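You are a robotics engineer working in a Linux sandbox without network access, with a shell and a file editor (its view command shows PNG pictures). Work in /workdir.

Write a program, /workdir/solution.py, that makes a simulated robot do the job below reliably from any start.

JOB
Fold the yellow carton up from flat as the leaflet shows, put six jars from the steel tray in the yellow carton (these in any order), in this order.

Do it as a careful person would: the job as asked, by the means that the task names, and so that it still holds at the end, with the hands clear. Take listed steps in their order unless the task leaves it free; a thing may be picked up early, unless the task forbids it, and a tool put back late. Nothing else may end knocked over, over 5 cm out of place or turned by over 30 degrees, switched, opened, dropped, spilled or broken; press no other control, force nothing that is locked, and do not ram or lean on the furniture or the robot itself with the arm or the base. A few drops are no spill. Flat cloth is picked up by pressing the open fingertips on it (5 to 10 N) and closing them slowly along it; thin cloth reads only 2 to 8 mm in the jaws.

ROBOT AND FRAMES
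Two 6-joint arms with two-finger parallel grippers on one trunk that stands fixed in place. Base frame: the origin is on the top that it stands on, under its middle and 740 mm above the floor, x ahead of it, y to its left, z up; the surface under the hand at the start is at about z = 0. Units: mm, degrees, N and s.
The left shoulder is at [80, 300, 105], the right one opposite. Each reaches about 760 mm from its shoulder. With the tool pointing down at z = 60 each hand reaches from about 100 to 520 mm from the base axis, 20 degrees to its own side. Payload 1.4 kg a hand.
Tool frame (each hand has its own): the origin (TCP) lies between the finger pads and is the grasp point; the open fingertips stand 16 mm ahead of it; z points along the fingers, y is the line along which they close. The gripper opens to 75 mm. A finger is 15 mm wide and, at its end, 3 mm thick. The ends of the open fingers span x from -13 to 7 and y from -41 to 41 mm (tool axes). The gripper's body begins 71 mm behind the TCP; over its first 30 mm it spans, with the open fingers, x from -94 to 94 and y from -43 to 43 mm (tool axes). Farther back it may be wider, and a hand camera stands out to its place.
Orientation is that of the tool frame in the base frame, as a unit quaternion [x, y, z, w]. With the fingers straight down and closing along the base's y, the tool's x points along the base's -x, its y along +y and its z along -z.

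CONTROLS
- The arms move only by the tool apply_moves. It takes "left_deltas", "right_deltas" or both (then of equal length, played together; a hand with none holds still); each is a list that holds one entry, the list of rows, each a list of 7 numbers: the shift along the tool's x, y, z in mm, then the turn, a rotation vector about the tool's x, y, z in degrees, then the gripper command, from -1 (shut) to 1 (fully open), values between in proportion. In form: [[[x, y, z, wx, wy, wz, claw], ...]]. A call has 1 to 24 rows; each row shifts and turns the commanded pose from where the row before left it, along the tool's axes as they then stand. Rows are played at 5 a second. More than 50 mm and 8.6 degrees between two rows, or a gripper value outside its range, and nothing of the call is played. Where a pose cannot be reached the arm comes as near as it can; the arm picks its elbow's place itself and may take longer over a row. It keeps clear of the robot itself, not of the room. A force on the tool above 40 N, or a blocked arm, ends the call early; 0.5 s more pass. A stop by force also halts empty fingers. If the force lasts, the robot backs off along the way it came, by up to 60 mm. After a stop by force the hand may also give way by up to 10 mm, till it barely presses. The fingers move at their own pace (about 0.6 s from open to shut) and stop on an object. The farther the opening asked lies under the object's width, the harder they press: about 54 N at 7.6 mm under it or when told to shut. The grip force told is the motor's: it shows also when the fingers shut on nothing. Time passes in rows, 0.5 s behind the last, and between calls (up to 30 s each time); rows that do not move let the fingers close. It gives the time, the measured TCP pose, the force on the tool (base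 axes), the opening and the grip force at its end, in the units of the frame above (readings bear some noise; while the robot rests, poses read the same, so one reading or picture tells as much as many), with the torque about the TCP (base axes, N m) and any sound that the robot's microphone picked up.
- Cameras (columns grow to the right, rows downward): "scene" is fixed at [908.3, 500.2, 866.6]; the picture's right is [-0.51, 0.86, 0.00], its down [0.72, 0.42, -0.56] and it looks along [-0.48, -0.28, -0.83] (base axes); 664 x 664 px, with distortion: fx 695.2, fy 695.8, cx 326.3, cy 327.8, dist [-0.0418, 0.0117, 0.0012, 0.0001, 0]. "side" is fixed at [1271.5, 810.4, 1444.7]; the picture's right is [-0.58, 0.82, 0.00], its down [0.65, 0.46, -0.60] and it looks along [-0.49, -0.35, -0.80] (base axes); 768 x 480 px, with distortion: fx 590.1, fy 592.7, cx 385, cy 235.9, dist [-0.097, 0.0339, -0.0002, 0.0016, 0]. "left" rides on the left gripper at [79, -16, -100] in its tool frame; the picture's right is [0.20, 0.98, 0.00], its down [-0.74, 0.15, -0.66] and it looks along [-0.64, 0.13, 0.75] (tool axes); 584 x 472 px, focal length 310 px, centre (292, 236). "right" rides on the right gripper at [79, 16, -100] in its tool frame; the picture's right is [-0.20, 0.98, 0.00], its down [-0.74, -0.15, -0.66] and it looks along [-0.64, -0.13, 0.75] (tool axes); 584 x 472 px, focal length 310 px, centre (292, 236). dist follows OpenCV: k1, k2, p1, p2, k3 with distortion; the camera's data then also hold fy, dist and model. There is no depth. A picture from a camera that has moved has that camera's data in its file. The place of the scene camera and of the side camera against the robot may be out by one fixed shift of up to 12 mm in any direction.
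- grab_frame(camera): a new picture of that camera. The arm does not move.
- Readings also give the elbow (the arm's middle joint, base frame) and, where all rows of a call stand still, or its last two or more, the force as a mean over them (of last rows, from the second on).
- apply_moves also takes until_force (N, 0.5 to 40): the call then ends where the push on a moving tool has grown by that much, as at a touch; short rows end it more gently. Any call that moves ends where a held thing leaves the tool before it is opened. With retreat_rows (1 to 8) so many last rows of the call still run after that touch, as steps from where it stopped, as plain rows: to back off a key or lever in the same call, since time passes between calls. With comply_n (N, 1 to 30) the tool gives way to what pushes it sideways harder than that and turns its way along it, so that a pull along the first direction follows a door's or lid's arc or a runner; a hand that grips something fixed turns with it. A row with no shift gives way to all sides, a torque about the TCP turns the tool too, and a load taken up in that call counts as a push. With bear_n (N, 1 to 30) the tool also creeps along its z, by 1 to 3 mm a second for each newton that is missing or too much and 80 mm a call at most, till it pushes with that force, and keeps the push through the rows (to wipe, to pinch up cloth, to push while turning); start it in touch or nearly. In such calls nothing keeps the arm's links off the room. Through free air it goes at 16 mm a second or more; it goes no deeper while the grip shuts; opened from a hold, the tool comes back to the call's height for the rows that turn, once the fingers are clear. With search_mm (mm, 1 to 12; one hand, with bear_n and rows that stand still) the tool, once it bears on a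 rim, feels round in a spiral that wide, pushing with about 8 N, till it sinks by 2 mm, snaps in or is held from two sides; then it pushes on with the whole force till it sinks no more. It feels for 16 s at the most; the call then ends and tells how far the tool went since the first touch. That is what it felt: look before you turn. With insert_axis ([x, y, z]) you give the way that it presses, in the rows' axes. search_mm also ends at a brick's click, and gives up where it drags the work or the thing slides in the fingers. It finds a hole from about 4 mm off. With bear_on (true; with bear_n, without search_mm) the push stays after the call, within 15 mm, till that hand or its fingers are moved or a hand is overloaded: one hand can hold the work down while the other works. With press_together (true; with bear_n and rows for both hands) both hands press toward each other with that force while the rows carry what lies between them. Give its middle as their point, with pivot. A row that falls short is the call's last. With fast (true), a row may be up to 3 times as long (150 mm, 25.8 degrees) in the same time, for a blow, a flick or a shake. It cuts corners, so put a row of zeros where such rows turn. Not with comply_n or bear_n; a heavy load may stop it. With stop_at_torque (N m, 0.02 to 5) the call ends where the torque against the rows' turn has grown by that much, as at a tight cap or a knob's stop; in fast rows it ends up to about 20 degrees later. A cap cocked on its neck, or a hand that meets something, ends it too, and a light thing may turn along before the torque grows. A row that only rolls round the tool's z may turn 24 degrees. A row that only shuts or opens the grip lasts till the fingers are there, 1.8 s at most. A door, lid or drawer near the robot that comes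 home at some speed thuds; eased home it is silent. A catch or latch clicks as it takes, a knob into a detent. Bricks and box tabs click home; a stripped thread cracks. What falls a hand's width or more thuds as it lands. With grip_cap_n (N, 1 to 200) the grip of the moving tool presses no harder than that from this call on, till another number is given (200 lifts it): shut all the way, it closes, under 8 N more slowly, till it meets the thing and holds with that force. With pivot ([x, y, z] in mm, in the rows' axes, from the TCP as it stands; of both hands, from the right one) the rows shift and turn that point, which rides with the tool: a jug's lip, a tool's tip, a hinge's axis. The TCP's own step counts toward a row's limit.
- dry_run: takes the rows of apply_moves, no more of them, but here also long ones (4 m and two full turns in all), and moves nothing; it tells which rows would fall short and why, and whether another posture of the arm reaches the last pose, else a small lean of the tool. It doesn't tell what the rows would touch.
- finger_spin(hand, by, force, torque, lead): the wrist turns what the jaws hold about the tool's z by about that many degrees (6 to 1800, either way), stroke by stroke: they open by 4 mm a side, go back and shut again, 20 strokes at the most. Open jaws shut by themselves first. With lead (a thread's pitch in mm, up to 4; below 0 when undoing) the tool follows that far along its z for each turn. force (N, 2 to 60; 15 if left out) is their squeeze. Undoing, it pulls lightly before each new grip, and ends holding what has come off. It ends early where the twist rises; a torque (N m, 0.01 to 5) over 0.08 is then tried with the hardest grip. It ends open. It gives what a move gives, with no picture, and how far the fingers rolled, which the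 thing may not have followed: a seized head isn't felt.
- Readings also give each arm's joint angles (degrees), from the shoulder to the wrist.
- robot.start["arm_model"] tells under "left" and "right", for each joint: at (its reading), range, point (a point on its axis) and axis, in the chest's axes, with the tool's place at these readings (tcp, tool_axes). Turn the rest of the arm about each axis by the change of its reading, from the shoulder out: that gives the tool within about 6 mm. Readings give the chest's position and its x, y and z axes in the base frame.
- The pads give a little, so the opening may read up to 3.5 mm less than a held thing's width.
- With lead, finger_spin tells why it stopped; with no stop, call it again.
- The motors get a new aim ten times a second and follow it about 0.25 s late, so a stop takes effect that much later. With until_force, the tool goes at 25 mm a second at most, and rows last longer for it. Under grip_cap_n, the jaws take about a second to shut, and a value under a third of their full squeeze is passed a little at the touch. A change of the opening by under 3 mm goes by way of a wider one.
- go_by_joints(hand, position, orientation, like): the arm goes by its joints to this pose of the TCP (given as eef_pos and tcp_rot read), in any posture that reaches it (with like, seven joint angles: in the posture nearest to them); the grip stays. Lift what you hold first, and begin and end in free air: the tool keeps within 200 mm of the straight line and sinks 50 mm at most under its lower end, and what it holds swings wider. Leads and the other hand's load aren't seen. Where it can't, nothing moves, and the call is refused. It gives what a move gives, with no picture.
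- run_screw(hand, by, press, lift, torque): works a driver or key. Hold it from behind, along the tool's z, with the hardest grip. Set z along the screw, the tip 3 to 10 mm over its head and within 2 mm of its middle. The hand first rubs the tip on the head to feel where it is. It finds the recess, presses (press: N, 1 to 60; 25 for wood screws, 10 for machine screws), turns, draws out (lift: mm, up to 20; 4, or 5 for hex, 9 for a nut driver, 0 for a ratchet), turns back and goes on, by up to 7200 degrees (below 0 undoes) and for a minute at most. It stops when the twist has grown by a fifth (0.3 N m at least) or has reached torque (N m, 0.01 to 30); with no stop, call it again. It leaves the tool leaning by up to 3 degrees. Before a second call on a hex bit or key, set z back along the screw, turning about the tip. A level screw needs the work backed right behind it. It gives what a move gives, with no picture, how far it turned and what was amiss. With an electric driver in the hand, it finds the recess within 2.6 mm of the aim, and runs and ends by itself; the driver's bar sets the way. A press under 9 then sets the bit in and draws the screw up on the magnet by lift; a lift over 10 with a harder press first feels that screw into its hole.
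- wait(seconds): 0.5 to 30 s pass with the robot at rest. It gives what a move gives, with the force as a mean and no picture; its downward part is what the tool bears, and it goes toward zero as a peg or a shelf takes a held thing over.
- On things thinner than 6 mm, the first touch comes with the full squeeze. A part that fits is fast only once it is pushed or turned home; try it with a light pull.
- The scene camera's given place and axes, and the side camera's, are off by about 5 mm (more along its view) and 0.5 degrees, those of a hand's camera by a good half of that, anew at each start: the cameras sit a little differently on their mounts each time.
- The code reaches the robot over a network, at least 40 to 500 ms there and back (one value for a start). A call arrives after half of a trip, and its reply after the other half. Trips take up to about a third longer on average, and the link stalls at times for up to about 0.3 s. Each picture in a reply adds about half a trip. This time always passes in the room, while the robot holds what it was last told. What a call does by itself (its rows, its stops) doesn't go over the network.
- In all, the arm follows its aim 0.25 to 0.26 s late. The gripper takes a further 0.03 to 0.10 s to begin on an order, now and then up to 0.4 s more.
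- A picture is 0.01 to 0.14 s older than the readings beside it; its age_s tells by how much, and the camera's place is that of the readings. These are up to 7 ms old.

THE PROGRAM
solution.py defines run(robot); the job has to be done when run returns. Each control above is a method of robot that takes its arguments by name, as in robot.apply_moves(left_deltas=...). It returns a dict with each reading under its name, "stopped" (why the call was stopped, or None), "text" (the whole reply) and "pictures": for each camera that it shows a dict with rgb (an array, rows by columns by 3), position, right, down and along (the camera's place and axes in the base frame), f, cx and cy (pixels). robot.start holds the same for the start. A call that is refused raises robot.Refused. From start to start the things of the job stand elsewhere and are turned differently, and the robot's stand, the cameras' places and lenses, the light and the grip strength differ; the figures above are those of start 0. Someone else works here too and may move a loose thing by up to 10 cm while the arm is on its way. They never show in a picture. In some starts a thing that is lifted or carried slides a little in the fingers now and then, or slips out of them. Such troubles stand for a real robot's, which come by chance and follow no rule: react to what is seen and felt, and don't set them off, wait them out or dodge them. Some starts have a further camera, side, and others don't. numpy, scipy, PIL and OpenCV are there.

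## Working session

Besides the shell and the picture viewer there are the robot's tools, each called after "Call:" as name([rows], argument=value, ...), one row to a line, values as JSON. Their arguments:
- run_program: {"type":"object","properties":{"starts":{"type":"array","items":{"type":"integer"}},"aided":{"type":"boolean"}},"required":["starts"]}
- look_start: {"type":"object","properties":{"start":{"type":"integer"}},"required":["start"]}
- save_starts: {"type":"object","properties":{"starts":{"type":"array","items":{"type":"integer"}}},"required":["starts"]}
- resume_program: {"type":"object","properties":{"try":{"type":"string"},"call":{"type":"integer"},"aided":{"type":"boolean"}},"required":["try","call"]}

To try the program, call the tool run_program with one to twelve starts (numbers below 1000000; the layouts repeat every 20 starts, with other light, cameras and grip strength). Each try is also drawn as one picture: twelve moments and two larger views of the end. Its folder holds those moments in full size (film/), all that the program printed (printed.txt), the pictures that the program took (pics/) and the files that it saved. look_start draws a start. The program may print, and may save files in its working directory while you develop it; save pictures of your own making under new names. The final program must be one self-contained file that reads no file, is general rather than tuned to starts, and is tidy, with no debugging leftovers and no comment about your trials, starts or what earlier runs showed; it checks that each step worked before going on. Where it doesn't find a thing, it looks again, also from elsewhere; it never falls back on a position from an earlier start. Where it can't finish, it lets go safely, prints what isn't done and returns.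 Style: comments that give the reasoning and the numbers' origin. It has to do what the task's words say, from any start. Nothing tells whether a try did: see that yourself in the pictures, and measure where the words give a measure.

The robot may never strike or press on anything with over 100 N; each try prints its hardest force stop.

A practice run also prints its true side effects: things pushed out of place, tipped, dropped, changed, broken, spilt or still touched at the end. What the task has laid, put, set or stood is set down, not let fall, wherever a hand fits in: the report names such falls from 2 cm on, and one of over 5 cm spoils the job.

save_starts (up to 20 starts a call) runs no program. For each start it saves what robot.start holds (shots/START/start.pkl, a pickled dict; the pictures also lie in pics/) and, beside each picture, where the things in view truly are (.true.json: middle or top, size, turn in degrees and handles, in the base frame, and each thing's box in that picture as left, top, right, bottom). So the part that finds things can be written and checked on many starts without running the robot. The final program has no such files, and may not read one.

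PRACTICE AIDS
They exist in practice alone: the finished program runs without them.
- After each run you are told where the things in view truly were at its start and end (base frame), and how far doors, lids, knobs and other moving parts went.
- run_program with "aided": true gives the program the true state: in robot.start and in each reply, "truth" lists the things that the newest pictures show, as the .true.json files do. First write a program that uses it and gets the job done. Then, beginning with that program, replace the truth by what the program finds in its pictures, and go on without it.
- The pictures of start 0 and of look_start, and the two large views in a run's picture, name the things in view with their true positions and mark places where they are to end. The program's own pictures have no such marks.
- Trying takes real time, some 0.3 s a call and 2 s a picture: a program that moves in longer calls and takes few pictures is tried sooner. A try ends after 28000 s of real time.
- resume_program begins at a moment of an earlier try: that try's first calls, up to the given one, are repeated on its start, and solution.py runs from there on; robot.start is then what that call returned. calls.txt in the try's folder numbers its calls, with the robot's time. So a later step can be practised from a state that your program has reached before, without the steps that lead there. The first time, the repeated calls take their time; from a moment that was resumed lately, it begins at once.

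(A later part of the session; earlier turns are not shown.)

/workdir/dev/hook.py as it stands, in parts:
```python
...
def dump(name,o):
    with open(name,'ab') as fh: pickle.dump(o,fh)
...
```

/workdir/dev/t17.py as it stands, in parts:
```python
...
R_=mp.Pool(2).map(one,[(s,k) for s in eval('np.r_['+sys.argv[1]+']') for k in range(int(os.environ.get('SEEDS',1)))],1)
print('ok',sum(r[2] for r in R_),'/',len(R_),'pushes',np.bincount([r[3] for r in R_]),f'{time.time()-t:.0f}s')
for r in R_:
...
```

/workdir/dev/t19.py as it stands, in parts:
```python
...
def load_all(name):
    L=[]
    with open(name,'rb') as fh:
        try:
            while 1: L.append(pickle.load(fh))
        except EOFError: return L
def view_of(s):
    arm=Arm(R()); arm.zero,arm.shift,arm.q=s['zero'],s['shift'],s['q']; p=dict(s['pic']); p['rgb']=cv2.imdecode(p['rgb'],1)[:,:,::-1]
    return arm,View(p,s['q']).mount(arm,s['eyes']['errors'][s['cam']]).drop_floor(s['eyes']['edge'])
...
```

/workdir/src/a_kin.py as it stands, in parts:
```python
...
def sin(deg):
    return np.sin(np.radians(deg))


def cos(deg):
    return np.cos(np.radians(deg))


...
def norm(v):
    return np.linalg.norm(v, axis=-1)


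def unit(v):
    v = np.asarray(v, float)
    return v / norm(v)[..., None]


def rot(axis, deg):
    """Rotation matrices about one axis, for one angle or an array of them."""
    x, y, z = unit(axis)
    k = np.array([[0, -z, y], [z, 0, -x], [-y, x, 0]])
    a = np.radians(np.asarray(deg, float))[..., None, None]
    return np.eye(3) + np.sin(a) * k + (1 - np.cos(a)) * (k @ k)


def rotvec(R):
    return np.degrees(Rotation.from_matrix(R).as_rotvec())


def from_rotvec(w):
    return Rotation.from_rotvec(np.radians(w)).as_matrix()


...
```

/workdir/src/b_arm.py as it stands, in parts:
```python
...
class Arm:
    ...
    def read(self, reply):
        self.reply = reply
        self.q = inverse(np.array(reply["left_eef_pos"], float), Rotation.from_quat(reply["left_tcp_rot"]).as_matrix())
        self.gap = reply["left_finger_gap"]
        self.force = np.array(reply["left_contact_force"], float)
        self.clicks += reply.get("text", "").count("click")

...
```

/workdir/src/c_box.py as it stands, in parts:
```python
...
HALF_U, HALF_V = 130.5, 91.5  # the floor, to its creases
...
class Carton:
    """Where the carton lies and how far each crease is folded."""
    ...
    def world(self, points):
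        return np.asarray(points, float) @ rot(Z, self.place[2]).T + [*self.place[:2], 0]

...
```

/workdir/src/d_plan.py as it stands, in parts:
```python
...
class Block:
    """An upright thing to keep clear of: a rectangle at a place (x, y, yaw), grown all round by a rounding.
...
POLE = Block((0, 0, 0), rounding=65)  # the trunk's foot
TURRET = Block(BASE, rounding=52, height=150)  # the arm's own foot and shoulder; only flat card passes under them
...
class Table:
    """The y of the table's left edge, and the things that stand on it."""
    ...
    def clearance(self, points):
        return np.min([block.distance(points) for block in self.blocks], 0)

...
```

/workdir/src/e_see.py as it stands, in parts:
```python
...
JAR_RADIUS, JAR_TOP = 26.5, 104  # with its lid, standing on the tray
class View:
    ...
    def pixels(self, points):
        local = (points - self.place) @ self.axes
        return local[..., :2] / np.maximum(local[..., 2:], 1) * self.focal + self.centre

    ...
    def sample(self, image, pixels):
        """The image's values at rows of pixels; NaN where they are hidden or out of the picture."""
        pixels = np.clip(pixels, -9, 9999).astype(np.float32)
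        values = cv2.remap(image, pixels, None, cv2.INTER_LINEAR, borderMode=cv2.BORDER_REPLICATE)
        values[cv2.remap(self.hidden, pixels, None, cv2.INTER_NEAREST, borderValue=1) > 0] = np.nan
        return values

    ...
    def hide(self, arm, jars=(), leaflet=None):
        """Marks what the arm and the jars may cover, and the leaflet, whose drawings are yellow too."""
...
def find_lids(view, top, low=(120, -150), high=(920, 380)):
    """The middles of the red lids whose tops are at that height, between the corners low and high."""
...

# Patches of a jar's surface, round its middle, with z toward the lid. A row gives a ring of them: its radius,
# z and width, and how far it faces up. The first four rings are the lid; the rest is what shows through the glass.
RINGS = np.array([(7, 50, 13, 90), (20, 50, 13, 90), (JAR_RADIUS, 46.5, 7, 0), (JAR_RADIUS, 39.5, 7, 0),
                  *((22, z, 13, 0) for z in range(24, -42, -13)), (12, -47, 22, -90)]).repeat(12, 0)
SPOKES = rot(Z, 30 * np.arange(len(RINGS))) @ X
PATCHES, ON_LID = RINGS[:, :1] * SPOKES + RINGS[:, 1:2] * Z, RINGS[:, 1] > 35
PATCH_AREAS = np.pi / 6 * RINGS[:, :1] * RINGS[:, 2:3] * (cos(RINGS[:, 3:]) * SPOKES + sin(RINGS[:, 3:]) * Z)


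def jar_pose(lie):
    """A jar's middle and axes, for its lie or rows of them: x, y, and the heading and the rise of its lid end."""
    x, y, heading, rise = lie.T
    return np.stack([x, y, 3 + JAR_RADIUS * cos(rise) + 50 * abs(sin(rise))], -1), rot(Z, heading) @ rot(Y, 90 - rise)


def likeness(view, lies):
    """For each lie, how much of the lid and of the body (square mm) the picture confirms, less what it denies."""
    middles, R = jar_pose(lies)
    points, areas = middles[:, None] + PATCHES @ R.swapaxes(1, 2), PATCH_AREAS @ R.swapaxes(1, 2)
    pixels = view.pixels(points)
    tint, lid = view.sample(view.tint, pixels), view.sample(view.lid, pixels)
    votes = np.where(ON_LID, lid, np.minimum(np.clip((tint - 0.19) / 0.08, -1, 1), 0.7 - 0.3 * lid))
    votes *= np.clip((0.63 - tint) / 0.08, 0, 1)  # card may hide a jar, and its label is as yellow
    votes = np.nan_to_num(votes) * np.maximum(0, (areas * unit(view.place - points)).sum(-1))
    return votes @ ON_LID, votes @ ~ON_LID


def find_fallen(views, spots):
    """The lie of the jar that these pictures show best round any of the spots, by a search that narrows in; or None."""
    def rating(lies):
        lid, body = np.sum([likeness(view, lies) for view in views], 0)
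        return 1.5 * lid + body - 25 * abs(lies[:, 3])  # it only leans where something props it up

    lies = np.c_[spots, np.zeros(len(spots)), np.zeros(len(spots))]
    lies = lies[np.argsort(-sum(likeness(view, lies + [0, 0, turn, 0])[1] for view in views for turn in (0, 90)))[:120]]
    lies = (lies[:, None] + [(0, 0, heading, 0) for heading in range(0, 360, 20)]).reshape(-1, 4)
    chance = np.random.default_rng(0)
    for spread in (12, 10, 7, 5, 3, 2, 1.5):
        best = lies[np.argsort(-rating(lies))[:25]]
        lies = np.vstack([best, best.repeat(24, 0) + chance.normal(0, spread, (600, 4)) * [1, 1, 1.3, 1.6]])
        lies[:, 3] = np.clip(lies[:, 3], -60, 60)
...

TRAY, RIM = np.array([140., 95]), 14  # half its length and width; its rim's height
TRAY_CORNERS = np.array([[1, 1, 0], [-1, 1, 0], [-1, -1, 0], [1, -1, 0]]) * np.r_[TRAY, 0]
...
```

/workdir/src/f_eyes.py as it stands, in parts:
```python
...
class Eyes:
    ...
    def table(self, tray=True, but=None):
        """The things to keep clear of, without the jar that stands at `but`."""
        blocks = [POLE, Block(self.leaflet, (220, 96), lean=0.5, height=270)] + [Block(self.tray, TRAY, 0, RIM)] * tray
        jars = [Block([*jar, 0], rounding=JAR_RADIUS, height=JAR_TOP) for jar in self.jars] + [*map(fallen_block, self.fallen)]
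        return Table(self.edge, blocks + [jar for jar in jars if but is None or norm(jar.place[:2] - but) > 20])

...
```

```bash
cd /workdir && for s in 101 102 104 105; do echo == $s; ./J $s 3 13 400; done
```

```text
== 101
draw_tray @170 
j [500,179] @176  r 10t15→[269,220,87]  DROP 5 [414,195,173]  S [596,162] [686,146] [394,202] [611,250] [704,233] [521,266] fallen D[412,197,55]t28y69.0 
j [394,202] @195  r 0t15→[251,224,87]  r -4  S [596,162] [686,146] [610,250] [704,233] [521,266] fallen D[239,225,51]t54y83.0  S [595,161] [611,249] [686,145] [704,232] [520,265] fallen D[239,225,51]t54y83.0 
j [520,265] @229  r 10t15→[247,225,87]  DROP 3 [463,259,157]  S [595,162] [685,146] [623,250] [704,233] fallen D[239,225,51]t54y83.0 D[533,243,30]t90y75.0  S [596,162] [686,146] [624,250] [705,233] fallen D[239,225,51]t54y83.0 D[533,243,30]t90y75.0 
j [596,162] @261  r 10t30→[247,225,87]  S [685,145] [623,250] [704,232] [202,236] [257,230] fallen D[533,243,30]t90y75.0  S [685,145] [623,250] [704,233] [201,235] [257,230] fallen D[533,243,30]t90y75.0 
j [623,250] @295  r 10t35→[243,307,87]  DROP 9 [365,288,169]  S [674,148] [689,235] [202,236] [258,230] fallen [565,168,57,0] [316,297,162,-7] D[559,167,30]t90y146.0 D[311,299,29]t90y76.0 
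right_jar [565,168,57,0] @322  righting grip [582,198,36] z [ 3 -4 -9] gap 75 q [1,55,52,57,69,61] -> [413,60,88] z [10 0 -2] q [51,11,140,-45,140,15] 327 768s _dropping [582,196,186] e[0,0,-49] f[-12,-1,-6] g0.0 STOP 9 (left hand): the held thing left the tool; the commanded pose is now the measured one  S [674,147] [688,235] [202,235] [257,230] fallen [606,162,51,0] [315,296,162,-8] D[613,162,30
right_jar [606,162,51,0] @349  righting grip [624,191,36] z [ 4 -4 -8] gap 66 q [10,41,80,27,75,-112] -> [408,70,36] z [ -1 -2 -10] q [28,43,68,67,79,16] 355 844s _dropping [625,192,184] e[-1,3,-51] f[2,0,1] g0.0 STOP 8 (left hand): the held thing left the tool; the commanded pose is now the measured one  S [677,147] [690,235] [201,235] [257,230] fallen [609,163,47,0] [314,296,166,-9] D[613,160,30
right_jar [609,163,47,0] @378  righting grip [629,191,35] z [ 5 -4 -8] gap 66 q [9,40,84,21,70,-114] -> [408,70,36] z [ -1 -2 -10] q [28,43,68,67,79,16]  S [679,146] [692,235] [257,230] [201,236] fallen [443,61,170,0] [315,298,161,-6] D[440,60,26]t90y81.0 D[311,299,29]t90y76.0 
right_jar [443,61,170,0] @410  righting grip [409,67,30] z [ 5 -2 -9] gap 75 q [35,19,107,24,99,27] -> [440,60,87] z [ 8 4 -5] q [54,34,98,37,150,-99]  S [679,146] [692,235] [257,230] [201,235] [436,53] fallen [316,297,161,-8] D[311,299,29]t90y76.0 
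right_jar [316,297,161,-8] @438  righting grip [282,312,37] z [ 3 -6 -8] gap 66 q [-26,0,131,50,50,-39] -> [538,206,89] z [ 2 -9 -3] q [-9,44,89,32,21,109]  S [678,145] [691,234] [254,218] [198,227] [437,53] fallen [320,283,156,-5] D[320,289,29]t90y72.0 

== 102
draw_tray @172 
j [551,216] @179  r 10t20→[302,230,87]  DROP 9 [380,226,178]  S [548,127] [640,120] [645,211] [387,231] [543,36] [633,28] fallen 1.7s  
j [548,127] @198  r 10t25→[302,230,87] 
j [538,42] @207  r 10t30→[323,309,87]  DROP 12 [339,287,209]  S [640,120] [645,211] [386,232] [292,236] [633,27] [264,322] fallen D[301,316,55]t44y155.0 
j [264,322] @226  r -2t15→[281,155,87]  r -4  S [641,120] [388,206] [635,27] [646,212] [294,218] fallen [315,130,128,-3] D[317,136,29]t90y41.0 
right_jar [315,130,128,-3] @251  righting grip [294,156,30] z [ 5 -1 -9] gap 68 q [43,-10,139,24,105,-13] -> [560,80,87] z [ 0 -9 -3] q [6,58,63,44,21,108]  S [644,122] [569,68] [388,207] [633,27] [299,224] [658,230] fallen 1.6s  
j [569,68] @275  r 9t30→[330,285,87]  DROP 10 [387,233,217]  S [643,123] [388,206] [633,27] [300,224] [658,230] fallen D[487,466,-690]t180y32.0  S [644,123] [388,206] [634,27] [299,224] [659,231] fallen D[487,466,-690]t180y32.0 
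j [659,231] @307  r 10t40→[330,285,87]  S [643,123] [387,206] [633,28] [299,223] [314,281] fallen D[487,466,-690]t180y32.0  S [644,123] [387,207] [633,27] [300,223] [314,281] fallen D[487,466,-690]t180y32.0 
j [644,123] @341  r 10t45→[287,125,87]  S [387,206] [632,28] [300,223] [314,281] [267,139] fallen D[487,466,-690]t180y32.0  S [388,206] [634,27] [300,223] [314,280] [267,139] fallen D[487,466,-690]t180y32.0 
j [634,27] @375  r 10t50→[412,268,87]  DROP 4 [569,92,223]  S [388,206] [299,223] [314,281] [267,140] fallen [477,91,163,-15] D[487,466,-690]t180y32.0 D[474,92,36]t101y-49.0  S [388,207] [300,223] [314,281] [268,140] fallen [478,91,164,-14] D[487,466,-690]t180y32.0 D[474,92,36]t101y-49.0 
right_jar [478,91,164,-14] @415  righting grip [446,101,33] z [ 5 -2 -8] gap 71 q [29,20,107,20,97,13] -> [580,80,87] z [ 0 -9 -3] q [5,64,51,50,21,107]  S [585,90] [374,204] [287,227] [305,284] fallen [266,138,343,1] D[487,466,-690]t180y32.0 D[269,140,29]t90y-115.0  S [585,90] [373,205] [287,227] [306,284] fallen [266,140,339,-1] D[487,466,-690]t180y32.0 D[269,140,29]t90y-115.0 

== 104
draw_tray @177 
j [556,309] @183  r 10t20→[280,214,87]  DROP 8 [389,253,175]  S [576,221] [588,129] [667,231] [678,139] [389,256] [653,322] fallen 1.6s  
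j [576,221] @202  r 10t25→[279,213,87]  TROUBLE lid unseen  S [389,256] [571,221] [580,133] [669,142] [619,217] [659,231] fallen 1.7s  
j [575,134] @225  r 10t30→[303,290,87]  DROP 3 [519,164,183]  S [389,256] [673,143] [270,220] [686,331] [697,245] fallen [601,175,28,-3] D[598,169,30]t90y121.0 
right_jar [601,175,28,-3] @248  righting grip [627,192,35] z [ 6 -2 -7] gap 66 q [5,43,76,15,79,46] -> [599,210,35] z [ 2 -5 -8] q [5,55,46,61,59,-85]  S [389,256] [270,219] [673,142] [709,342] fallen [590,241,272,-1] D[588,238,30]t90y-180.0  S [684,138] [389,256] [681,247] [270,219] [665,326] fallen [590,241,273,-3] D[588,238,30]t90y-180.0 
right_jar [590,241,273,-3] @292  righting grip [590,204,36] z [ 3 4 -9] gap 75 q [15,50,55,59,116,107] -> [598,206,89] z [ 2 -9 -3] q [-8,56,66,37,19,108]  S [388,256] [630,190] [270,220] [707,129] [698,335] [667,245] fallen 1.1s  
j [630,190] @315  r 10t40→[301,292,87]  TROUBLE lid unseen  S [614,193] [681,139] [676,246] [389,256] [270,220] [664,325] fallen 1.1s   TROUBLE j a jar has been moved 
j [602,194] @332  r 10t30→[301,292,87] 
j [651,322] @341  r 7t45→[259,138,87]  DROP 10 [353,184,211]  S [681,138] [389,256] [677,246] [290,296] [271,221] fallen D[334,228,29]t90y-137.0  S [389,256] [290,296] [271,222] [673,142] fallen D[334,228,29]t90y-137.0 
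j [673,142] @373  r 10t50→[259,138,87]  S [389,256] [290,295] [271,221] [687,248] [251,149] fallen D[334,228,29]t90y-137.0  S [389,256] [290,295] [271,222] [250,148] [700,248] [638,249] fallen D[334,228,29]t90y-137.0 
j [638,249] @407  r 10t35→[358,183,87]  TROUBLE lid unseen  S [389,256] [290,295] [271,221] [686,247] [250,148] fallen D[334,228,29]t90y-137.0  TROUBLE j a jar has been moved  S [389,256] [681,247] [290,295] [271,221] [250,148] fallen D[334,228,29]t90y-137.0 

== 105
j [605,231] @182  r 10t30→[320,281,87]  DROP 7 [456,257,173]  S [605,137] [697,223] [691,133] [627,324] [703,311] fallen D[604,205,30]t90y117.0  S [606,137] [698,224] [692,133] [627,325] [704,311] fallen D[604,205,30]t90y117.0 
draw_tray @214  S [614,123] [704,226] [691,133] [628,324] [704,311] fallen D[620,200,30]t90y112.0  S [614,123] [704,226] [692,133] [628,325] [705,311] fallen D[620,200,30]t90y112.0 
draw_tray @245 248 548s _dropping [529,190,21] e[28,-8,30] f[3,0,2] g0.0 STOP 19 (left hand): the force on the tool passed its limit at 40 N (the readings are from after the  S [616,117] [716,229] [692,133] [628,325] [705,312] fallen [593,241,71,4] D[591,241,30]t90y156.0 
right_jar [593,241,71,4] @266  righting grip [605,273,35] z [ 4 -5 -8] gap 66 q [-1,38,83,33,63,-111] -> [200,200,87] z [ 0 -9 -3] q [-27,14,147,70,34,34]  S [615,117] [716,228] [691,133] [627,324] [704,311] [201,202] fallen 1.2s  
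j [201,202] @291  r 9t15→[323,285,87] 
draw_tray @300 
j [616,323] @308  r 10t30→[320,204,87]  DROP 13 [320,204,157] 
j [590,119] @315  r 8t30→[318,128,87] 
j [665,131] @324  r 10t45→[407,282,87]  DROP 8 [509,221,217]  S [702,222] [335,217] [322,283] [306,136] [695,305] fallen [517,285,88,1] D[517,286,26]t90y-2.0 
right_jar [517,285,88,1] @347  righting grip [518,319,31] z [ 1 -6 -8] gap 75 q [-12,43,71,68,50,-108] -> [600,180,87] z [ 2 -7 -6] q [-3,55,56,57,42,108]  S [606,179] [702,222] [335,216] [324,285] [695,305] [305,135] fallen 1.4s  
j [606,179] @372  r 10t30→[406,282,87] 
```

```bash
cd /workdir && for s in 107 108 109; do echo == $s; ./J $s 3 11 400; done
```

```text
== 107
j [587,234] @169  r 10t25→[291,300,87]  DROP 3 [526,247,154]  S [599,140] [687,135] [713,227] [589,43] [679,37] fallen D[596,234,30]t90y-96.0  S [593,141] [680,136] [706,226] [583,47] [672,40] fallen D[596,234,30]t90y-96.0 
draw_tray @201  S [632,146] [542,151] [655,235] [625,53] [564,40] fallen D[552,241,30]t90y-95.0  S [552,148] [650,142] [674,238] [545,52] [643,42] fallen D[552,241,30]t90y-95.0 
j [552,148] @232  r 10t25→[292,300,87]  TROUBLE lid unseen  S [644,144] [549,150] [668,238] [543,56] [637,47] fallen D[552,241,30]t90y-95.0  S [650,143] [674,239] [545,53] [266,300] [643,43] fallen [554,242,-8,2] D[552,241,30]t90y-95.0 
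right_jar [554,242,-8,2] @271  righting grip [584,238,39] z [ 5 0 -8] gap 75 q [9,41,72,38,96,-4] -> [587,230,35] z [ 3 4 -8] q [13,52,52,67,121,85]  S [643,144] [673,236] [541,56] [266,300] [636,47] fallen [558,199,48,4] D[575,199,30]t90y-12.0 
right_jar [558,199,48,4] @298  righting grip [580,224,35] z [ 2 -4 -9] gap 73 q [-1,60,42,69,70,44] -> [580,200,87] z [ 3 -10 -2] q [-6,44,80,20,15,-49]  S [575,190] [647,143] [677,232] [543,54] [266,300] [639,45] fallen 1.3s  
j [575,190] @322  r 10t25→[291,222,87]  TROUBLE lid unseen  S [576,190] [648,143] [678,233] [544,54] [266,300] [640,45] fallen 1.3s   DROP 8 [404,210,171]  S [641,143] [670,231] [266,300] [561,44] [633,48] fallen D[324,225,29]t90y97.0  S [649,143] [679,233] [545,54] [266,300] [641,44] fallen D[324,225,29]t90y97.0 
j [545,54] @368  r 10t30→[291,222,87]  TROUBLE lid unseen  S [646,143] [676,232] [543,55] [266,300] [639,45] fallen D[324,225,29]t90y97.0  S [638,145] [667,231] [266,301] [631,51] [535,56] fallen D[325,219,29]t90y97.0  S [647,143] [677,232] [529,60] [266,300] [640,45] fallen D[325,219,29]t90y97.0 
j [529,60] @419  r 10t25→[291,222,87]  TROUBLE lid unseen  S [640,144] [669,232] [266,300] [633,49] [536,55] fallen D[325,219,29]t90y97.0  TROUBLE j a jar has been moved  S [647,143] [677,232] [519,67] [639,45] [266,300] fallen D[325,219,29]t90y97.0 
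j [519,67] @449  r 10t25→[291,222,87]  DROP 13 [291,222,155]  S [650,229] [623,147] [288,297] [676,139] [259,340] [616,58] fallen D[313,230,29]t90y-85.0 

== 108
draw_tray @171 
j [581,178] @177  r 10t25→[321,296,87]  DROP 3 [526,200,158]  S [699,161] [605,269] [694,255] [579,86] [667,72] fallen [602,201,-11,0] D[596,200,30]t90y78.0 
right_jar [602,201,-11,0] @200  righting grip [636,194,30] z [ 7 0 -8] gap 75 q [13,49,64,29,100,-7] -> [200,354,30] z [-2 6 -7] q [6,-10,140,69,129,96]  S [699,160] [694,255] [616,281] [579,85] [670,70] fallen D[191,311,26]t90y-180.0  S [699,160] [694,255] [616,281] [579,85] [670,70] fallen D[191,311,26]t90y-180.0 
draw_tray @236  S [666,147] [678,242] [598,277] [625,62] [537,89] fallen D[191,311,26]t90y-180.0  S [673,146] [678,243] [598,278] [537,90] [625,63] fallen D[191,311,26]t90y-180.0 
j [537,90] @267  r 10t25→[326,296,87]  S [666,148] [678,243] [598,278] [309,297] [625,63] fallen D[191,311,26]t90y-180.0  S [665,148] [676,243] [598,277] [309,297] [624,64] fallen D[191,311,26]t90y-180.0 
j [598,277] @301  r 10t30→[324,218,87]  DROP 4 [519,263,172]  S [666,147] [686,243] [309,297] [625,62] fallen [568,188,340,5] D[191,311,26]t90y-180.0 D[566,189,30]t90y-112.0  S [666,148] [686,243] [309,297] [626,63] fallen [570,190,-22,5] D[191,311,26]t90y-180.0 D[566,189,30]t90y-112.0 
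right_jar [570,190,-22,5] @341  righting grip [601,177,37] z [ 5 -3 -8] gap 75 q [10,46,65,38,79,-10] -> [200,354,30] z [-2 5 -8] q [-3,-13,140,67,121,85]  S [666,147] [692,243] [309,298] [625,63] fallen D[148,300,26]t90y-169.0 D[204,322,26]t90y5.0  S [666,148] [686,243] [309,297] [625,63] fallen D[148,300,26]t90y-169.0 D[204,322,26]t90y5.0 
j [625,63] @377  r 10t45→[324,218,87]  S [665,148] [692,243] [299,230] [311,304] fallen D[148,300,26]t90y-169.0 D[204,322,26]t90y5.0  S [666,148] [693,244] [299,230] [311,304] fallen D[148,300,26]t90y-169.0 D[204,322,26]t90y5.0 
j [666,148] @411  r 10t45→[321,140,87]  DROP 13 [321,140,157]  S [693,244] [299,230] [311,305] [335,148] fallen D[148,300,26]t90y-169.0 D[204,322,26]t90y5.0  S [686,243] [299,230] [311,304] [335,148] fallen D[148,300,26]t90y-169.0 D[204,322,26]t90y5.0 

== 109
draw_tray @176 
j [573,300] @182  r 10t25→[270,222,87]  DROP 8 [390,254,174]  S [582,214] [585,122] [674,215] [676,123] [668,306] fallen [361,287,170,-10] D[354,282,29]t90y-105.0 
right_jar [361,287,170,-10] @205  righting grip [322,290,35] z [ 8 4 -5] gap 66 q [31,-18,163,-11,135,-13] -> [460,105,91] z [ 0 -8 -6] q [5,33,93,50,39,98] 210 514s _dropping [324,291,234] e[1,1,-1] f[0,0,0] g0.0 STOP 8 (left hand): the held thing left the tool; the commanded pose is now the measured one  S [582,213] [586,121] [676,214] [678,122] [669,306] fallen [344,288,162,-8] D[339,283,29]t90
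right_jar [344,288,162,-8] @228  righting grip [307,297,36] z [ 7 3 -6] gap 66 q [25,-24,158,9,123,-14] -> [460,106,90] z [ 0 -9 -5] q [4,35,96,44,29,97]  S [582,214] [586,122] [675,216] [677,123] [668,306] fallen [346,290,164,-9] D[339,283,29]t90y-113.0 
right_jar [346,290,164,-9] @250  righting grip [308,296,36] z [ 7 4 -6] gap 66 q [29,-20,158,6,132,-11] -> [460,106,90] z [ 0 -9 -5] q [4,35,96,44,29,97]  S [582,213] [586,122] [675,215] [677,122] [669,306] fallen [345,288,162,-7] D[339,283,29]t90y-113.0 
right_jar [345,288,162,-7] @272  righting grip [308,296,35] z [ 7 3 -6] gap 66 q [29,-21,158,7,129,-14] -> [460,106,90] z [ 0 -9 -5] q [4,35,96,44,29,97]  S [582,214] [586,122] [675,215] [674,124] [668,306] fallen [344,289,163,-7] D[339,283,29]t90y-113.0 
right_jar [344,289,163,-7] @294  righting grip [307,296,36] z [ 7 3 -6] gap 66 q [25,-23,156,11,124,-13] -> [460,106,90] z [ 0 -9 -5] q [4,35,96,44,29,97]  S [582,214] [586,123] [674,216] [674,125] [668,306] fallen [345,289,165,-6] D[339,283,29]t90y-113.0 
right_jar [345,289,165,-6] @316  righting grip [308,296,36] z [ 7 3 -7] gap 66 q [26,-21,155,12,125,-10] -> [460,106,90] z [ 0 -9 -5] q [4,35,96,44,29,97]  S [582,214] [585,122] [674,215] [676,123] [668,306] fallen [345,288,163,-7] D[339,283,29]t90y-113.0 
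right_jar [345,288,163,-7] @338  righting grip [307,296,36] z [ 7 3 -6] gap 66 q [25,-23,157,10,124,-13] -> [460,106,90] z [ 0 -9 -5] q [4,35,96,44,29,97]  S [582,214] [586,122] [675,216] [674,124] [668,306] fallen [344,287,161,-9] D[339,283,29]t90y-113.0 
```

```bash
cd /workdir && cat > dev/t24.py <<'E'
# dataset of searches: scene view + hand peeks + truth
exec(open('/workdir/dev/t19.py').read().split('if __name__')[0])
def truth_jars(shots):
    J=[]
    for s in shots:
        for t in s['truth']:
            if t['name']=='jar':
                c=np.array(t['centre'])+s['eyes']['off']
                if c[2]>0 and all(norm(c-o[:3])>25 for o in J): J.append(np.r_[c,t['tilt'],t['yaw']])
    return np.array(J)
def build(run):
    out=[]
    for d in sorted(glob.glob(f'/workdir/runs/{run}_*')):
        S=[s for s in load_all(d+'/shots.pkl') if s['home'] is not None]; last=None
        for i,s in enumerate(S[:-6]):
            if s['cam']=='scene' and all(x['cam']=='left' for x in S[i+1:i+6]):
                n=8 if all(x['cam']=='left' for x in S[i+6:i+9]) or (all(x['cam']=='left' for x in S[i+6:i+8]) and S[i+7]['n']-S[i+6]['n']<=3) else 6
                g=S[i:i+n]; J=truth_jars(g)
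                if last is None or len(J)!=len(last) or max(norm(last[:,:3]-j[:3]).min() for j in J)>12: out.append((d.split('start')[1],s['n'],g,J))
                last=J
    return out
if __name__=='__main__':
    D=build(sys.argv[1]); pickle.dump(D,open(f'/workdir/v/search{sys.argv[1]}.pkl','wb')); print(len(D),[(d[0],d[1],len(d[2]),int((d[3][:,3]>5).sum())) for d in D])
E
python3 dev/t24.py 035; cat > dev/t25.py <<'E'
exec(open('/workdir/dev/t24.py').read().split("if __name__=='__main__':\n    D")[0])
D=pickle.load(open('/workdir/v/search035.pkl','rb'))
st,n,g,J=[d for d in D if d[0]==sys.argv[1] and d[1]>=int(sys.argv[2])][0]; ims=[]; print(n,J)
for s in g[:6]:
    arm,v=view_of(s); im=v.rgb.clip(0,255).astype('u1').copy()
    for j in J:
        if j[3]<5:
            for p in v.pixels(np.r_[j[:2],j[2]+50]+JAR_RADIUS*(rot(Z,np.arange(0,360,15))@X)): cv2.circle(im,tuple(np.round(np.clip(p,-999,999)).astype(int).tolist()),1,(0,255,0),-1)
        else: cv2.circle(im,tuple(np.round(np.clip(v.pixels(j[:3]),-999,999)).astype(int).tolist()),4,(0,0,255),-1)
    if not v.on_hand:
        c=v.pixels(np.array([480,200,30.])).astype(int); im=im[max(0,c[1]-160):,max(0,c[0]-200):]
    else: im=cv2.resize(im[:400],(467,320),interpolation=cv2.INTER_AREA)
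    o=np.zeros((320,467,3),'u1'); im=im[:320,:467]; o[:im.shape[0],:im.shape[1]]=im; ims.append(o)
cv2.imwrite('/workdir/v/a.png',np.vstack([np.hstack(ims[:3]),np.hstack(ims[3:])])[:,:,::-1])
E
python3 dev/t25.py 107 0
```

```text
85 [('100', 197, 6, 0), ('100', 225, 6, 0), ('100', 253, 8, 1), ('100', 281, 6, 0), ('101', 185, 6, 1), ('101', 206, 6, 1), ('101', 238, 6, 2), ('101', 272, 6, 1), ('101', 304, 8, 2), ('101', 331, 8, 2), ('101', 392, 8, 2), ('101', 424, 8, 1), ('101', 446, 8, 1), ('101', 490, 8, 1), ('101', 512, 8, 3), ('101', 547, 8, 2), ('101', 573, 8, 2), ('101', 667, 8, 2), ('101', 816, 6, 2), ('101', 846, 8, 2), ('101', 885, 6, 2), ('101', 915, 8, 2), ('102', 188, 6, 0), ('102', 216, 6, 1), ('102', 237, 8, 1), ('102', 265, 6, 0), ('102', 284, 6, 0), ('102', 318, 6, 0), ('102', 352, 6, 0), ('102', 384, 8, 1), ('102', 428, 8, 1), ('102', 472, 6, 0), ('102', 506, 6, 0), ('102', 540, 6, 0), ('103', 186, 6, 0), ('103', 214, 8, 1), ('103', 241, 8, 1), ('103', 268, 6, 0), ('103', 296, 6, 0), ('104', 192, 6, 0), ('104', 234, 8, 1), ('104', 261, 8, 1), ('104', 305, 6, 0), ('104', 350, 6, 1), ('104', 384, 6, 1), ('104', 462, 6, 1), ('105', 191, 6, 1), ('105', 222, 6, 1), ('105', 252, 8, 1), ('105', 281, 6, 0), ('105', 333, 8, 1), ('105', 362, 6, 0), ('105', 399, 8, 1), ('105', 427, 6, 0), ('106', 189, 6, 1), ('106', 210, 8, 1), ('106', 237, 6, 0), ('106', 257, 6, 0), ('106', 285, 8, 1), ('106', 313, 6, 0), ('106', 351, 6, 1), ('107', 178, 6, 1), ('107', 209, 6, 1), ('107', 257, 8, 1), ('107', 284, 8, 1), ('107', 312, 6, 0), ('107', 345, 6, 1), ('107', 396, 6, 1), ('107', 458, 6, 1), ('107', 482, 8, 1), ('107', 511, 6, 0), ('107', 535, 6, 0), ('108', 186, 8, 1), ('108', 213, 6, 1), ('108', 244, 6, 1), ('108', 278, 6, 1), ('108', 310, 8, 2), ('108', 354, 6, 2), ('108',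 388, 6, 2), ('108', 420, 6, 2), ('108', 454, 6, 2), ('109', 191, 8, 1), ('109', 214, 8, 1), ('109', 627, 8, 1), ('109', 661, 8, 1)]
178 [[576. 146.  54.   0.  17.]
 [596. 234.  30.  90. -96.]
 [652.  51.  54.   0. -12.]
 [687. 223.  54.   0.   6.]
 [566.  60.  54.   0.   5.]
 [661. 138.  54.   0.  -3.]]
```

View /workdir/v/a.png

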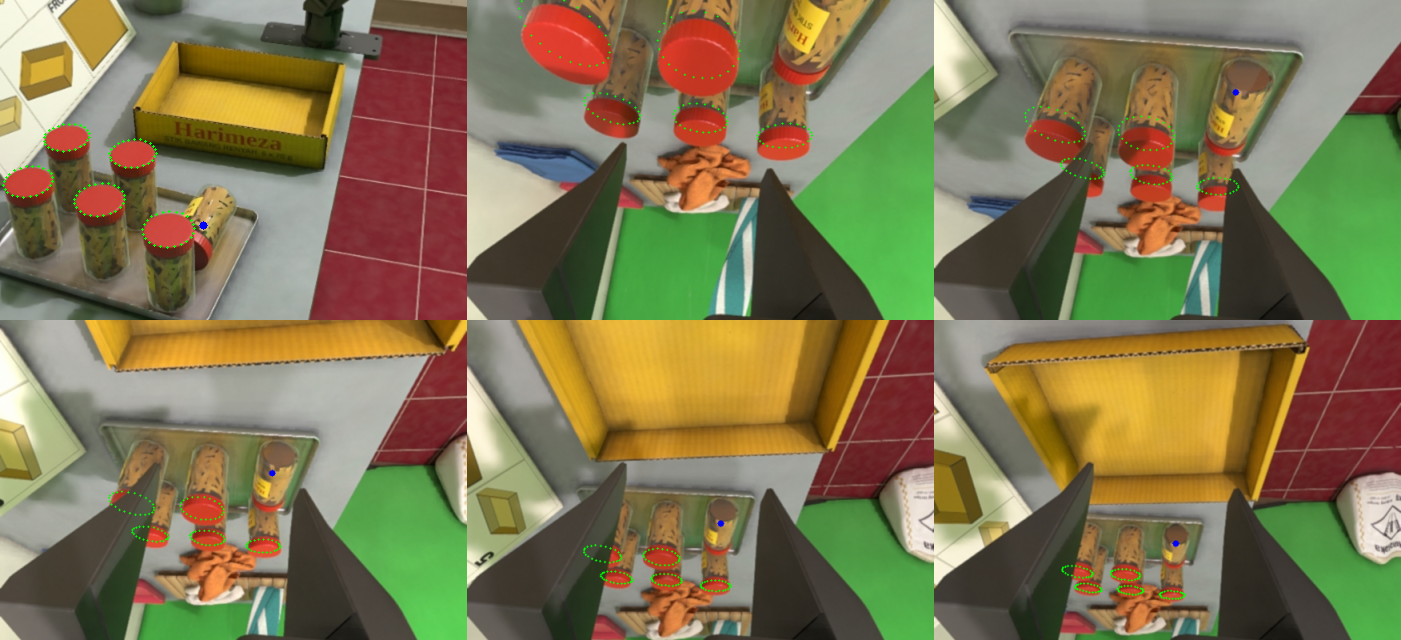

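```bash
cd /workdir && python3 - <<'E'
p='src/e_see.py'; s=open(p).read()
a=s.index("# Patches of a jar's surface"); b=s.index("TRAY, RIM = np.array")
s=s[:a]+'''# Patches of a jar's surface, round its middle, with z toward the lid. A row gives a ring of them: its radius,
# z and width, and how far it faces up. The first four rings are the lid; the rest is what shows through the glass.
RINGS = np.array([(7, 50, 13, 90), (20, 50, 13, 90), (JAR_RADIUS, 46.5, 7, 0), (JAR_RADIUS, 39.5, 7, 0),
                  *((22, z, 13, 0) for z in range(24, -42, -13)), (12, -47, 22, -90)]).repeat(12, 0)
SPOKES = rot(Z, 30 * np.arange(len(RINGS))) @ X
PATCHES = RINGS[:, :1] * SPOKES + RINGS[:, 1:2] * Z
PATCH_AREAS = np.pi / 6 * RINGS[:, :1] * RINGS[:, 2:3] * (cos(RINGS[:, 3:]) * SPOKES + sin(RINGS[:, 3:]) * Z)
ON_LID, ON_LABEL = RINGS[:, 1] > 35, abs(RINGS[:, 1] + 5) < 25


def jar_pose(lie):
    """A jar's middle and axes, for its lie or rows of them: x, y, and the heading and the rise of its lid end."""
    x, y, heading, rise = lie.T
    return np.stack([x, y, 3 + JAR_RADIUS * cos(rise) + 50 * abs(sin(rise))], -1), rot(Z, heading) @ rot(Y, 90 - rise)


def standing(jars):
    return np.c_[jars, np.tile((0, 90), (len(jars), 1))]


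def screen(view, carton, lies):
    """For each pixel, how far off along the table one of the carton's walls or of these jars blocks the view."""
    corners = carton.world(np.array([[1, 1, 0], [-1, 1, 0], [-1, -1, 0], [1, -1, 0], [1, 1, 0]]) * [HALF_U - 3, HALF_V, 0])
    foot = np.vstack([np.linspace(a, b, 13) for a, b in zip(corners, corners[1:])])
    things = [np.array([a, b, a + 60 * Z, b + 60 * Z]) for a, b in zip(foot, foot[1:])]
    things += [middle + PATCHES * [1.25, 1.25, 1.08] @ R.T for middle, R in zip(*jar_pose(lies))]
    image = np.full(view.hidden.shape, 9999, np.float32)
    for far, points in sorted(((norm((points.mean(0) - view.place)[:2]), points) for points in things), key=lambda t: -t[0]):
        if ((points - view.place) @ view.axes[:, 2]).min() > 30:
            cv2.fillConvexPoly(image, cv2.convexHull(np.round(view.pixels(points)).astype(np.int32)), far)
    return image


def likeness(view, lies, blocked=None):
    """For each lie, the area (square mm) of the jar that the picture confirms, less what it denies: of the lid and of
    the body. Then the area that is in view."""
    middles, R = jar_pose(lies)
    points, areas = middles[:, None] + PATCHES @ R.swapaxes(1, 2), PATCH_AREAS @ R.swapaxes(1, 2)
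    pixels, back = view.pixels(points), view.place - points
    tint, lid = view.sample(view.tint, pixels), view.sample(view.lid, pixels)
    filled = np.minimum(np.clip((tint - 0.19) / 0.08, -1, 1), 0.3 - 0.7 * lid)
    filled = np.minimum(filled, np.maximum((0.62 - tint) / 0.06, np.where(ON_LABEL, 0.3, -0.7)))  # the label is as yellow as card
    seen = np.maximum(0, (areas * unit(back)).sum(-1)) * np.isfinite(tint)
    if blocked is not None:
        seen *= ~(view.sample(blocked, pixels) < norm(back[..., :2]))
    votes = np.nan_to_num(np.where(ON_LID, lid, filled)) * seen
    return np.array([votes @ ON_LID, votes @ ~ON_LID, seen.sum(1)])


def align(view, lies):
    """Far out the arm sags more than it reads. Lowers and turns the hand's camera till it shows these jars' lids best."""
    place, axes, sigma = view.place, view.axes, np.array([8, 1.5, 1.2])

    def misfit(x):
        view.place, view.axes = place - x[0] * Z, axes @ from_rotvec([*x[1:], 0])
        return 100 * ((x / sigma) ** 2).sum() - likeness(view, lies)[0].sum()

    misfit(optimize.minimize(misfit, np.zeros(3), method="Nelder-Mead",
                             options=dict(initial_simplex=np.vstack([np.diag(sigma), -sigma / 2]), maxfev=90)).x)


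def likeliest_lie(views, carton, others, spots):
    """The lie of one more jar, round any of the spots, that these pictures bear out best, by a search that narrows in.
    Also gives its likeness."""
    screens = [screen(view, carton, others) for view in views]

    def shown(lies):  # the scene camera's place is known best
        return sum(likeness(view, lies, blocked) * (1 if view.on_hand else 2) for view, blocked in zip(views, screens))

    def rating(lies):
        lid, body, _ = shown(lies)
        askew = np.minimum(abs(lies[:, 3]), 90 - lies[:, 3]) > 0  # that takes something to prop it up, and is rare
        return (1.5 * lid + body) * (1 - 0.12 * askew)

    lies = np.c_[spots, np.zeros((len(spots), 2))]
    lies = lies[np.argsort(-np.maximum(*(shown(lies + turn)[1] for turn in ([0, 0, 45, 0], [0, 0, 135, 0]))))[:70]]
    turns = [(0, 0, 0, 90)] + [(0, 0, heading + rise / 2, rise) for heading in range(0, 360, 30) for rise in (0, 45)]
    lies, chance = (lies[:, None] + turns).reshape(-1, 4), np.random.default_rng(0)
    for spread in (12, 9, 6, 4, 2.5, 1.5, 0):
        best = lies[np.argsort(-rating(lies))[:20]]
        lies = np.vstack([best, best.repeat(20, 0) + chance.normal(0, spread, (400, 4)) * [1, 1, 1.3, 1.6]])
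        lies[:, 3] = np.where(lies[:, 3] > 75, 90, lies[:, 3].clip(-60) * (abs(lies[:, 3]) > 7))
    return best[0], shown(best[:1])[:, 0]


def sort_out(views, carton, jars, table):
    """The lies of the jars that the pictures show, from the lids that the first of them shows at a standing jar's height."""
    lies, spots = standing(jars), np.mgrid[100:820:16, -60:400:16].reshape(2, -1).T
    for view in views[1:]:
        align(view, lies)
    kept = []
    for k in range(len(lies)):
        others = np.delete(lies, k, 0)
        lid, _, area = sum(likeness(view, lies[k:k + 1], screen(view, carton, others)) for view in views[1:])[:, 0]
        kept.append(lid > 0.1 * area or area < 1500)
    lies = lies[np.array(kept, bool)]
    while len(lies) < 6:
        free = (norm(spots[:, None] - lies[:, :2]).min(1, initial=99) > 40) & (table.clearance(np.c_[spots, 0 * spots[:, 0]]) > 10)
        lie, (lid, body, area) = likeliest_lie(views, carton, lies, spots[free])
        if lid < 500 or lid + body < max(2500, 0.25 * area):
            break
        lies = np.vstack([lies, lie])
    return lies


'''+s[b:]
open(p,'w').write(s)
E
cat > dev/t26.py <<'E'
exec(open('/workdir/dev/t24.py').read().split("if __name__=='__main__':\n    D")[0])
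import time, multiprocessing as mp
cv2.setNumThreads(1)
D=pickle.load(open('/workdir/v/search035.pkl','rb'))
_al=align; AL=[]
def align(v,l):
    p,A=v.place,v.axes; _al(v,l); AL.append(np.r_[p[2]-v.place[2],rotvec(A.T@v.axes)[:2]*10])
_ll=likeliest_lie; LL=[]
def likeliest_lie(*a):
    r=_ll(*a); LL.append(r); return r
def one(d):
    st,n,g,J=d; e=g[1]['eyes']; vs=[]; AL.clear(); LL.clear()
    for s in g[:int(os.environ.get('NV',6))]:
        arm,v=view_of(s); vs.append(v.hide(arm,(),e['leaflet']))
    carton=Carton(*e['carton'][0],e['carton'][1]); t=time.time()
    lies=sort_out(vs,carton,find_lids(vs[0],JAR_TOP),Table(e['edge'],[POLE,TURRET,Block(e['leaflet'],(220,96),lean=0.5,height=270)]))
    out=''; bad=0; used=set()
    for j in J:
        k=norm(lies[:,:2]-j[:2]).argmin(); l=lies[k]; err=l[:2]-j[:2]; used.add(k)
        if norm(err)>35: out+=f' MISS{j}'; bad=1; used.discard(k)
        elif j[3]>5 or l[3]!=90 or norm(err)>5:
            out+=f' {j[:2]}t{j[3]:.0f}:e{err}h{(l[2]-j[4]-90+90)%180-90:.0f}r{l[3]-90+j[3]:.0f}'
    for k in set(range(len(lies)))-used: out+=f' EXTRA{lies[k]}'
    return f'{st}/{n}'+out+(' '+' '.join(f'L{r[0]}{r[1]}' for r in LL) if os.environ.get('V') or bad or 'EXTRA' in out else '')+(' AL'+str(np.array(AL).round().astype(int).tolist()) if os.environ.get('V') else '')+f' {time.time()-t:.0f}s'
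if __name__=='__main__':
    sel=[d for d in D if (not sys.argv[1:] or d[0] in sys.argv[1:] or f'{d[0]}/{d[1]}' in sys.argv[1:]) and not (d[0]=='101' and d[1]>450)]
    with mp.Pool(2) as P:
        for o in P.imap(one,sel):
            import re as _r; o=_r.sub(r'\[ +','[',_r.sub(r'\. *(?=[\d-])',',',o).replace('.]',']'))
            print(o,end=' | ' if len(o)<14 else '\n')
E
time python3 dev/t26.py
```

```text
100/197 1s | 100/225 1s | 100/253 [609,261]t90:e[-0,1]h-1r0 3s
100/281 1s | 101/185 MISS[412,197,55,28,69] EXTRA[588,163,361,90] L[588,163,361,90][7429,12558,22462] 3s
101/206 MISS[239,225,51,54,83] EXTRA[587,164,0,90] L[586,163,289,90][7438,13002,22396] 3s
101/238 MISS[239,225,51,54,83] MISS[533,243,30,90,75] EXTRA[587,164,0,90] EXTRA[586,163,323,90] L[586,163,323,90][7275,13186,22374] L[586,164,323,90][7208,13228,22329] 5s
101/272 [200,233]t0:e[5,1]h5r0 MISS[533,243,30,90,75] EXTRA[672,147,-17,90] L[672,147,-17,90][6520,17303,25260] 4s
101/304 [200,233]t0:e[5,1]h5r0 [559,167]t90:e[-1,0]h1r0 MISS[311,299,29,90,76] EXTRA[673,235,0,90] EXTRA[259,230,0,90] L[558,167,57,-0][4317,17757,23214] L[674,235,30,90][5967,13372,20070] 5s
101/331 [200,233]t0:e[5,2]h5r0 MISS[613,162,30,90,162] MISS[311,299,29,90,76] EXTRA[663,150,0,90] EXTRA[259,230,0,90] EXTRA[656,154,336,90] L[661,150,320,90][6339,17125,25232] L[656,154,336,90][4567,16603,25403] 6s
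101/392 [200,233]t0:e[5,1]h5r0 MISS[440,60,26,90,81] MISS[311,299,29,90,76] EXTRA[667,148,0,90] EXTRA[259,230,0,90] EXTRA[664,147,321,90] L[665,148,321,90][6817,17273,25551] L[664,147,321,90][6642,17212,25340] 5s
101/424 [200,233]t0:e[5,1]h5r0 [435,51]t0:e[6,3]h28r0 MISS[311,299,29,90,76] EXTRA[667,148,0,90] EXTRA[259,230,0,90] L[666,148,-13,90][6403,17197,25327] 3s
101/446 [196,224]t0:e[6,1]h9r0 [435,51]t0:e[6,3]h28r0 MISS[320,289,29,90,72] EXTRA[667,148,0,90] EXTRA[256,218,0,90] L[665,148,48,90][5999,17153,24846] 3s
102/188 1s | 102/216 [301,316]t44:e[6,3]h-76r-13 3s
102/237 [317,136]t90:e[-5,-5]h-1r0 3s
102/265 1s | 102/284 EXTRA[633,126,0,90] L[633,125,341,90][7751,14620,25041] 3s
102/318 EXTRA[392,209,0,90] L[387,207,273,90][5318,4937,11766] 3s
102/352 EXTRA[390,207,0,90] L[387,206,309,90][5271,4840,11655] 3s
102/384 [474,92]t101:e[-1,-3]h-62r11 EXTRA[386,209,277,90] L[473,89,159,0][1608,11257,15986] L[386,209,277,90][5343,4655,11900] 5s
102/428 [269,140]t90:e[-5,-3]h-1r0 EXTRA[385,220,235,64] L[385,220,235,64][4803,5368,13198] L[264,138,-26,-0][1809,7209,12392] 5s
102/472 EXTRA[308,283,186,90] L[308,283,186,90][4214,5524,10918] 3s
102/506 EXTRA[376,205,0,90] L[374,205,200,90][4967,4958,11578] 4s
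102/540 EXTRA[387,261,0,90] L[384,261,303,90][4523,5547,11164] 3s
103/186 [329,278]t0:e[5,2]h-77r0 1s
103/214 MISS[559,123,30,90,101] EXTRA[635,73,321,90] L[635,73,321,90][5845,15681,22894] 3s
103/241 [560,206]t90:e[1,0]h-1r0 3s
103/268 1s | 103/296 1s | 104/192 1s | 104/234 [598,169]t90:e[0,2]h2r0 3s
104/261 [588,238]t90:e[-0,4]h-0r0 4s
104/305 1s | 104/350 MISS[334,228,29,90,-137] EXTRA[388,257,0,90] EXTRA[387,255,39,90] L[387,255,39,90][4075,6089,11726] 3s
104/384 MISS[334,228,29,90,-137] EXTRA[382,238,79,63] L[382,238,79,63][4328,5240,11478] 4s
104/462 MISS[334,228,29,90,-137] EXTRA[388,257,0,90] EXTRA[386,256,69,90] L[386,256,69,90][4624,5819,11780] 3s
105/191 MISS[604,205,30,90,117] EXTRA[601,139,297,90] L[601,139,297,90][6823,9702,18142] 3s
105/222 [620,200]t90:e[2,-1]h2r0 3s
105/252 [591,241]t90:e[2,0]h2r0 3s
105/281 [202,199]t0:e[8,1]h45r0 1s
105/333 [517,286]t90:e[3,-1]h6r0 3s
105/362 1s | 105/399 [683,307]t90:e[6,3]h4r0 4s
105/427 1s | 106/189 MISS[307,302,55,43,17] EXTRA[571,152,314,90] L[571,152,314,90][6214,12068,19116] 3s
106/210 MISS[341,273,29,90,74] EXTRA[571,151,337,90] L[571,151,337,90][6143,12163,19066] 3s
106/237 1s | 106/257 1s | 106/285 [419,274]t90:e[4,0]h-2r0 3s
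106/313 1s | 106/351 [513,232]t21:e[-22,1]h-85r21 1s
107/178 MISS[596,234,30,90,-96] EXTRA[577,145,0,90] EXTRA[577,146,335,90] L[577,146,335,90][7500,14311,22466] 4s
107/209 MISS[552,241,30,90,-95] EXTRA[539,152,0,90] L[535,152,318,90][6912,12561,19993] 3s
107/257 MISS[552,241,30,90,-95] EXTRA[623,147,0,90] L[621,147,40,90][7776,17531,25970] 4s
107/284 MISS[265,300,53,0,36] MISS[575,199,30,90,-12] EXTRA[623,147,0,90] EXTRA[620,148,338,90] L[620,148,338,90][7666,17399,25931] L[621,148,339,90][7474,17546,25741] 5s
107/312 1s | 107/345 MISS[265,300,53,0,36] MISS[324,225,29,90,97] EXTRA[623,147,0,90] EXTRA[622,147,11,90] L[622,147,15,90][7944,17219,25706] L[622,147,11,90][7680,17407,25659] 5s
107/396 MISS[265,300,53,0,36] MISS[325,219,29,90,97] EXTRA[623,147,0,90] EXTRA[622,147,313,90] L[621,147,17,90][7968,17169,25777] L[622,147,313,90][7686,17352,25556] 6s
107/458 MISS[313,230,29,90,-85] EXTRA[623,147,0,90] L[622,146,345,90][7773,16862,25492] 3s
107/482 MISS[259,339,53,0,39] MISS[313,231,29,90,-85] EXTRA[596,157,0,90] EXTRA[596,157,341,90] L[595,157,344,90][7901,15477,24083] L[596,157,341,90][7740,15513,23912] 5s
107/511 [341,32]t0:e[7,3]h54r0 1s
107/535 1s | 108/186 [596,200]t90:e[-2,-1]h1r0 3s
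108/213 [191,311]t90:e[7,-1]h1r0 3s
108/244 MISS[191,311,26,90,-180] EXTRA[504,111,320,45] L[504,111,320,45][2976,6921,14011] 3s
108/278 MISS[191,311,26,90,-180] EXTRA[309,299,206,90] L[309,299,206,90][4256,4997,10382] 3s
108/310 MISS[191,311,26,90,-180] [566,189]t90:e[-3,-1]h-1r0 EXTRA[307,299,205,90] L[564,188,337,0][3545,16085,24353] L[307,299,205,90][4397,4926,10275] 5s
108/354 MISS[148,300,26,90,-169] MISS[204,322,26,90,5] EXTRA[309,297,0,90] EXTRA[309,298,206,90] L[309,298,206,90][4218,5087,10430] L[307,297,202,90][4271,5011,10250] 6s
108/388 MISS[148,300,26,90,-169] MISS[204,322,26,90,5] EXTRA[311,304,0,90] EXTRA[310,306,150,90] L[310,304,171,90][4313,5352,10661] L[310,306,150,90][4328,5198,10526] 6s
108/420 [148,300]t90:e[15,5]h-2r0 MISS[204,322,26,90,5] EXTRA[311,304,0,90] EXTRA[163,305,99,0] L[310,303,171,90][4320,5354,10684] L[163,305,99,0][916,6412,8221] 5s
108/454 MISS[148,300,26,90,-169] MISS[204,322,26,90,5] EXTRA[389,301,0,90] EXTRA[388,300,148,90] L[388,301,154,90][4448,4012,10067] L[388,300,148,90][4400,4231,10090] 6s
109/191 MISS[354,282,29,90,-105] EXTRA[573,213,23,90] L[573,213,23,90][7526,12350,20868] 3s
109/214 MISS[339,283,29,90,-113] EXTRA[573,212,347,90] L[573,212,347,90][7465,12483,21084] 3s
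109/627 MISS[339,283,29,90,-113] EXTRA[686,127,20,90] L[686,127,20,90][7834,15702,24363] 3s
109/661 MISS[339,283,29,90,-113] EXTRA[682,41,17,90] L[682,41,17,90][7340,16127,24496] 3s
real	2m19.799s
user	4m18.875s
sys	0m14.110s
```

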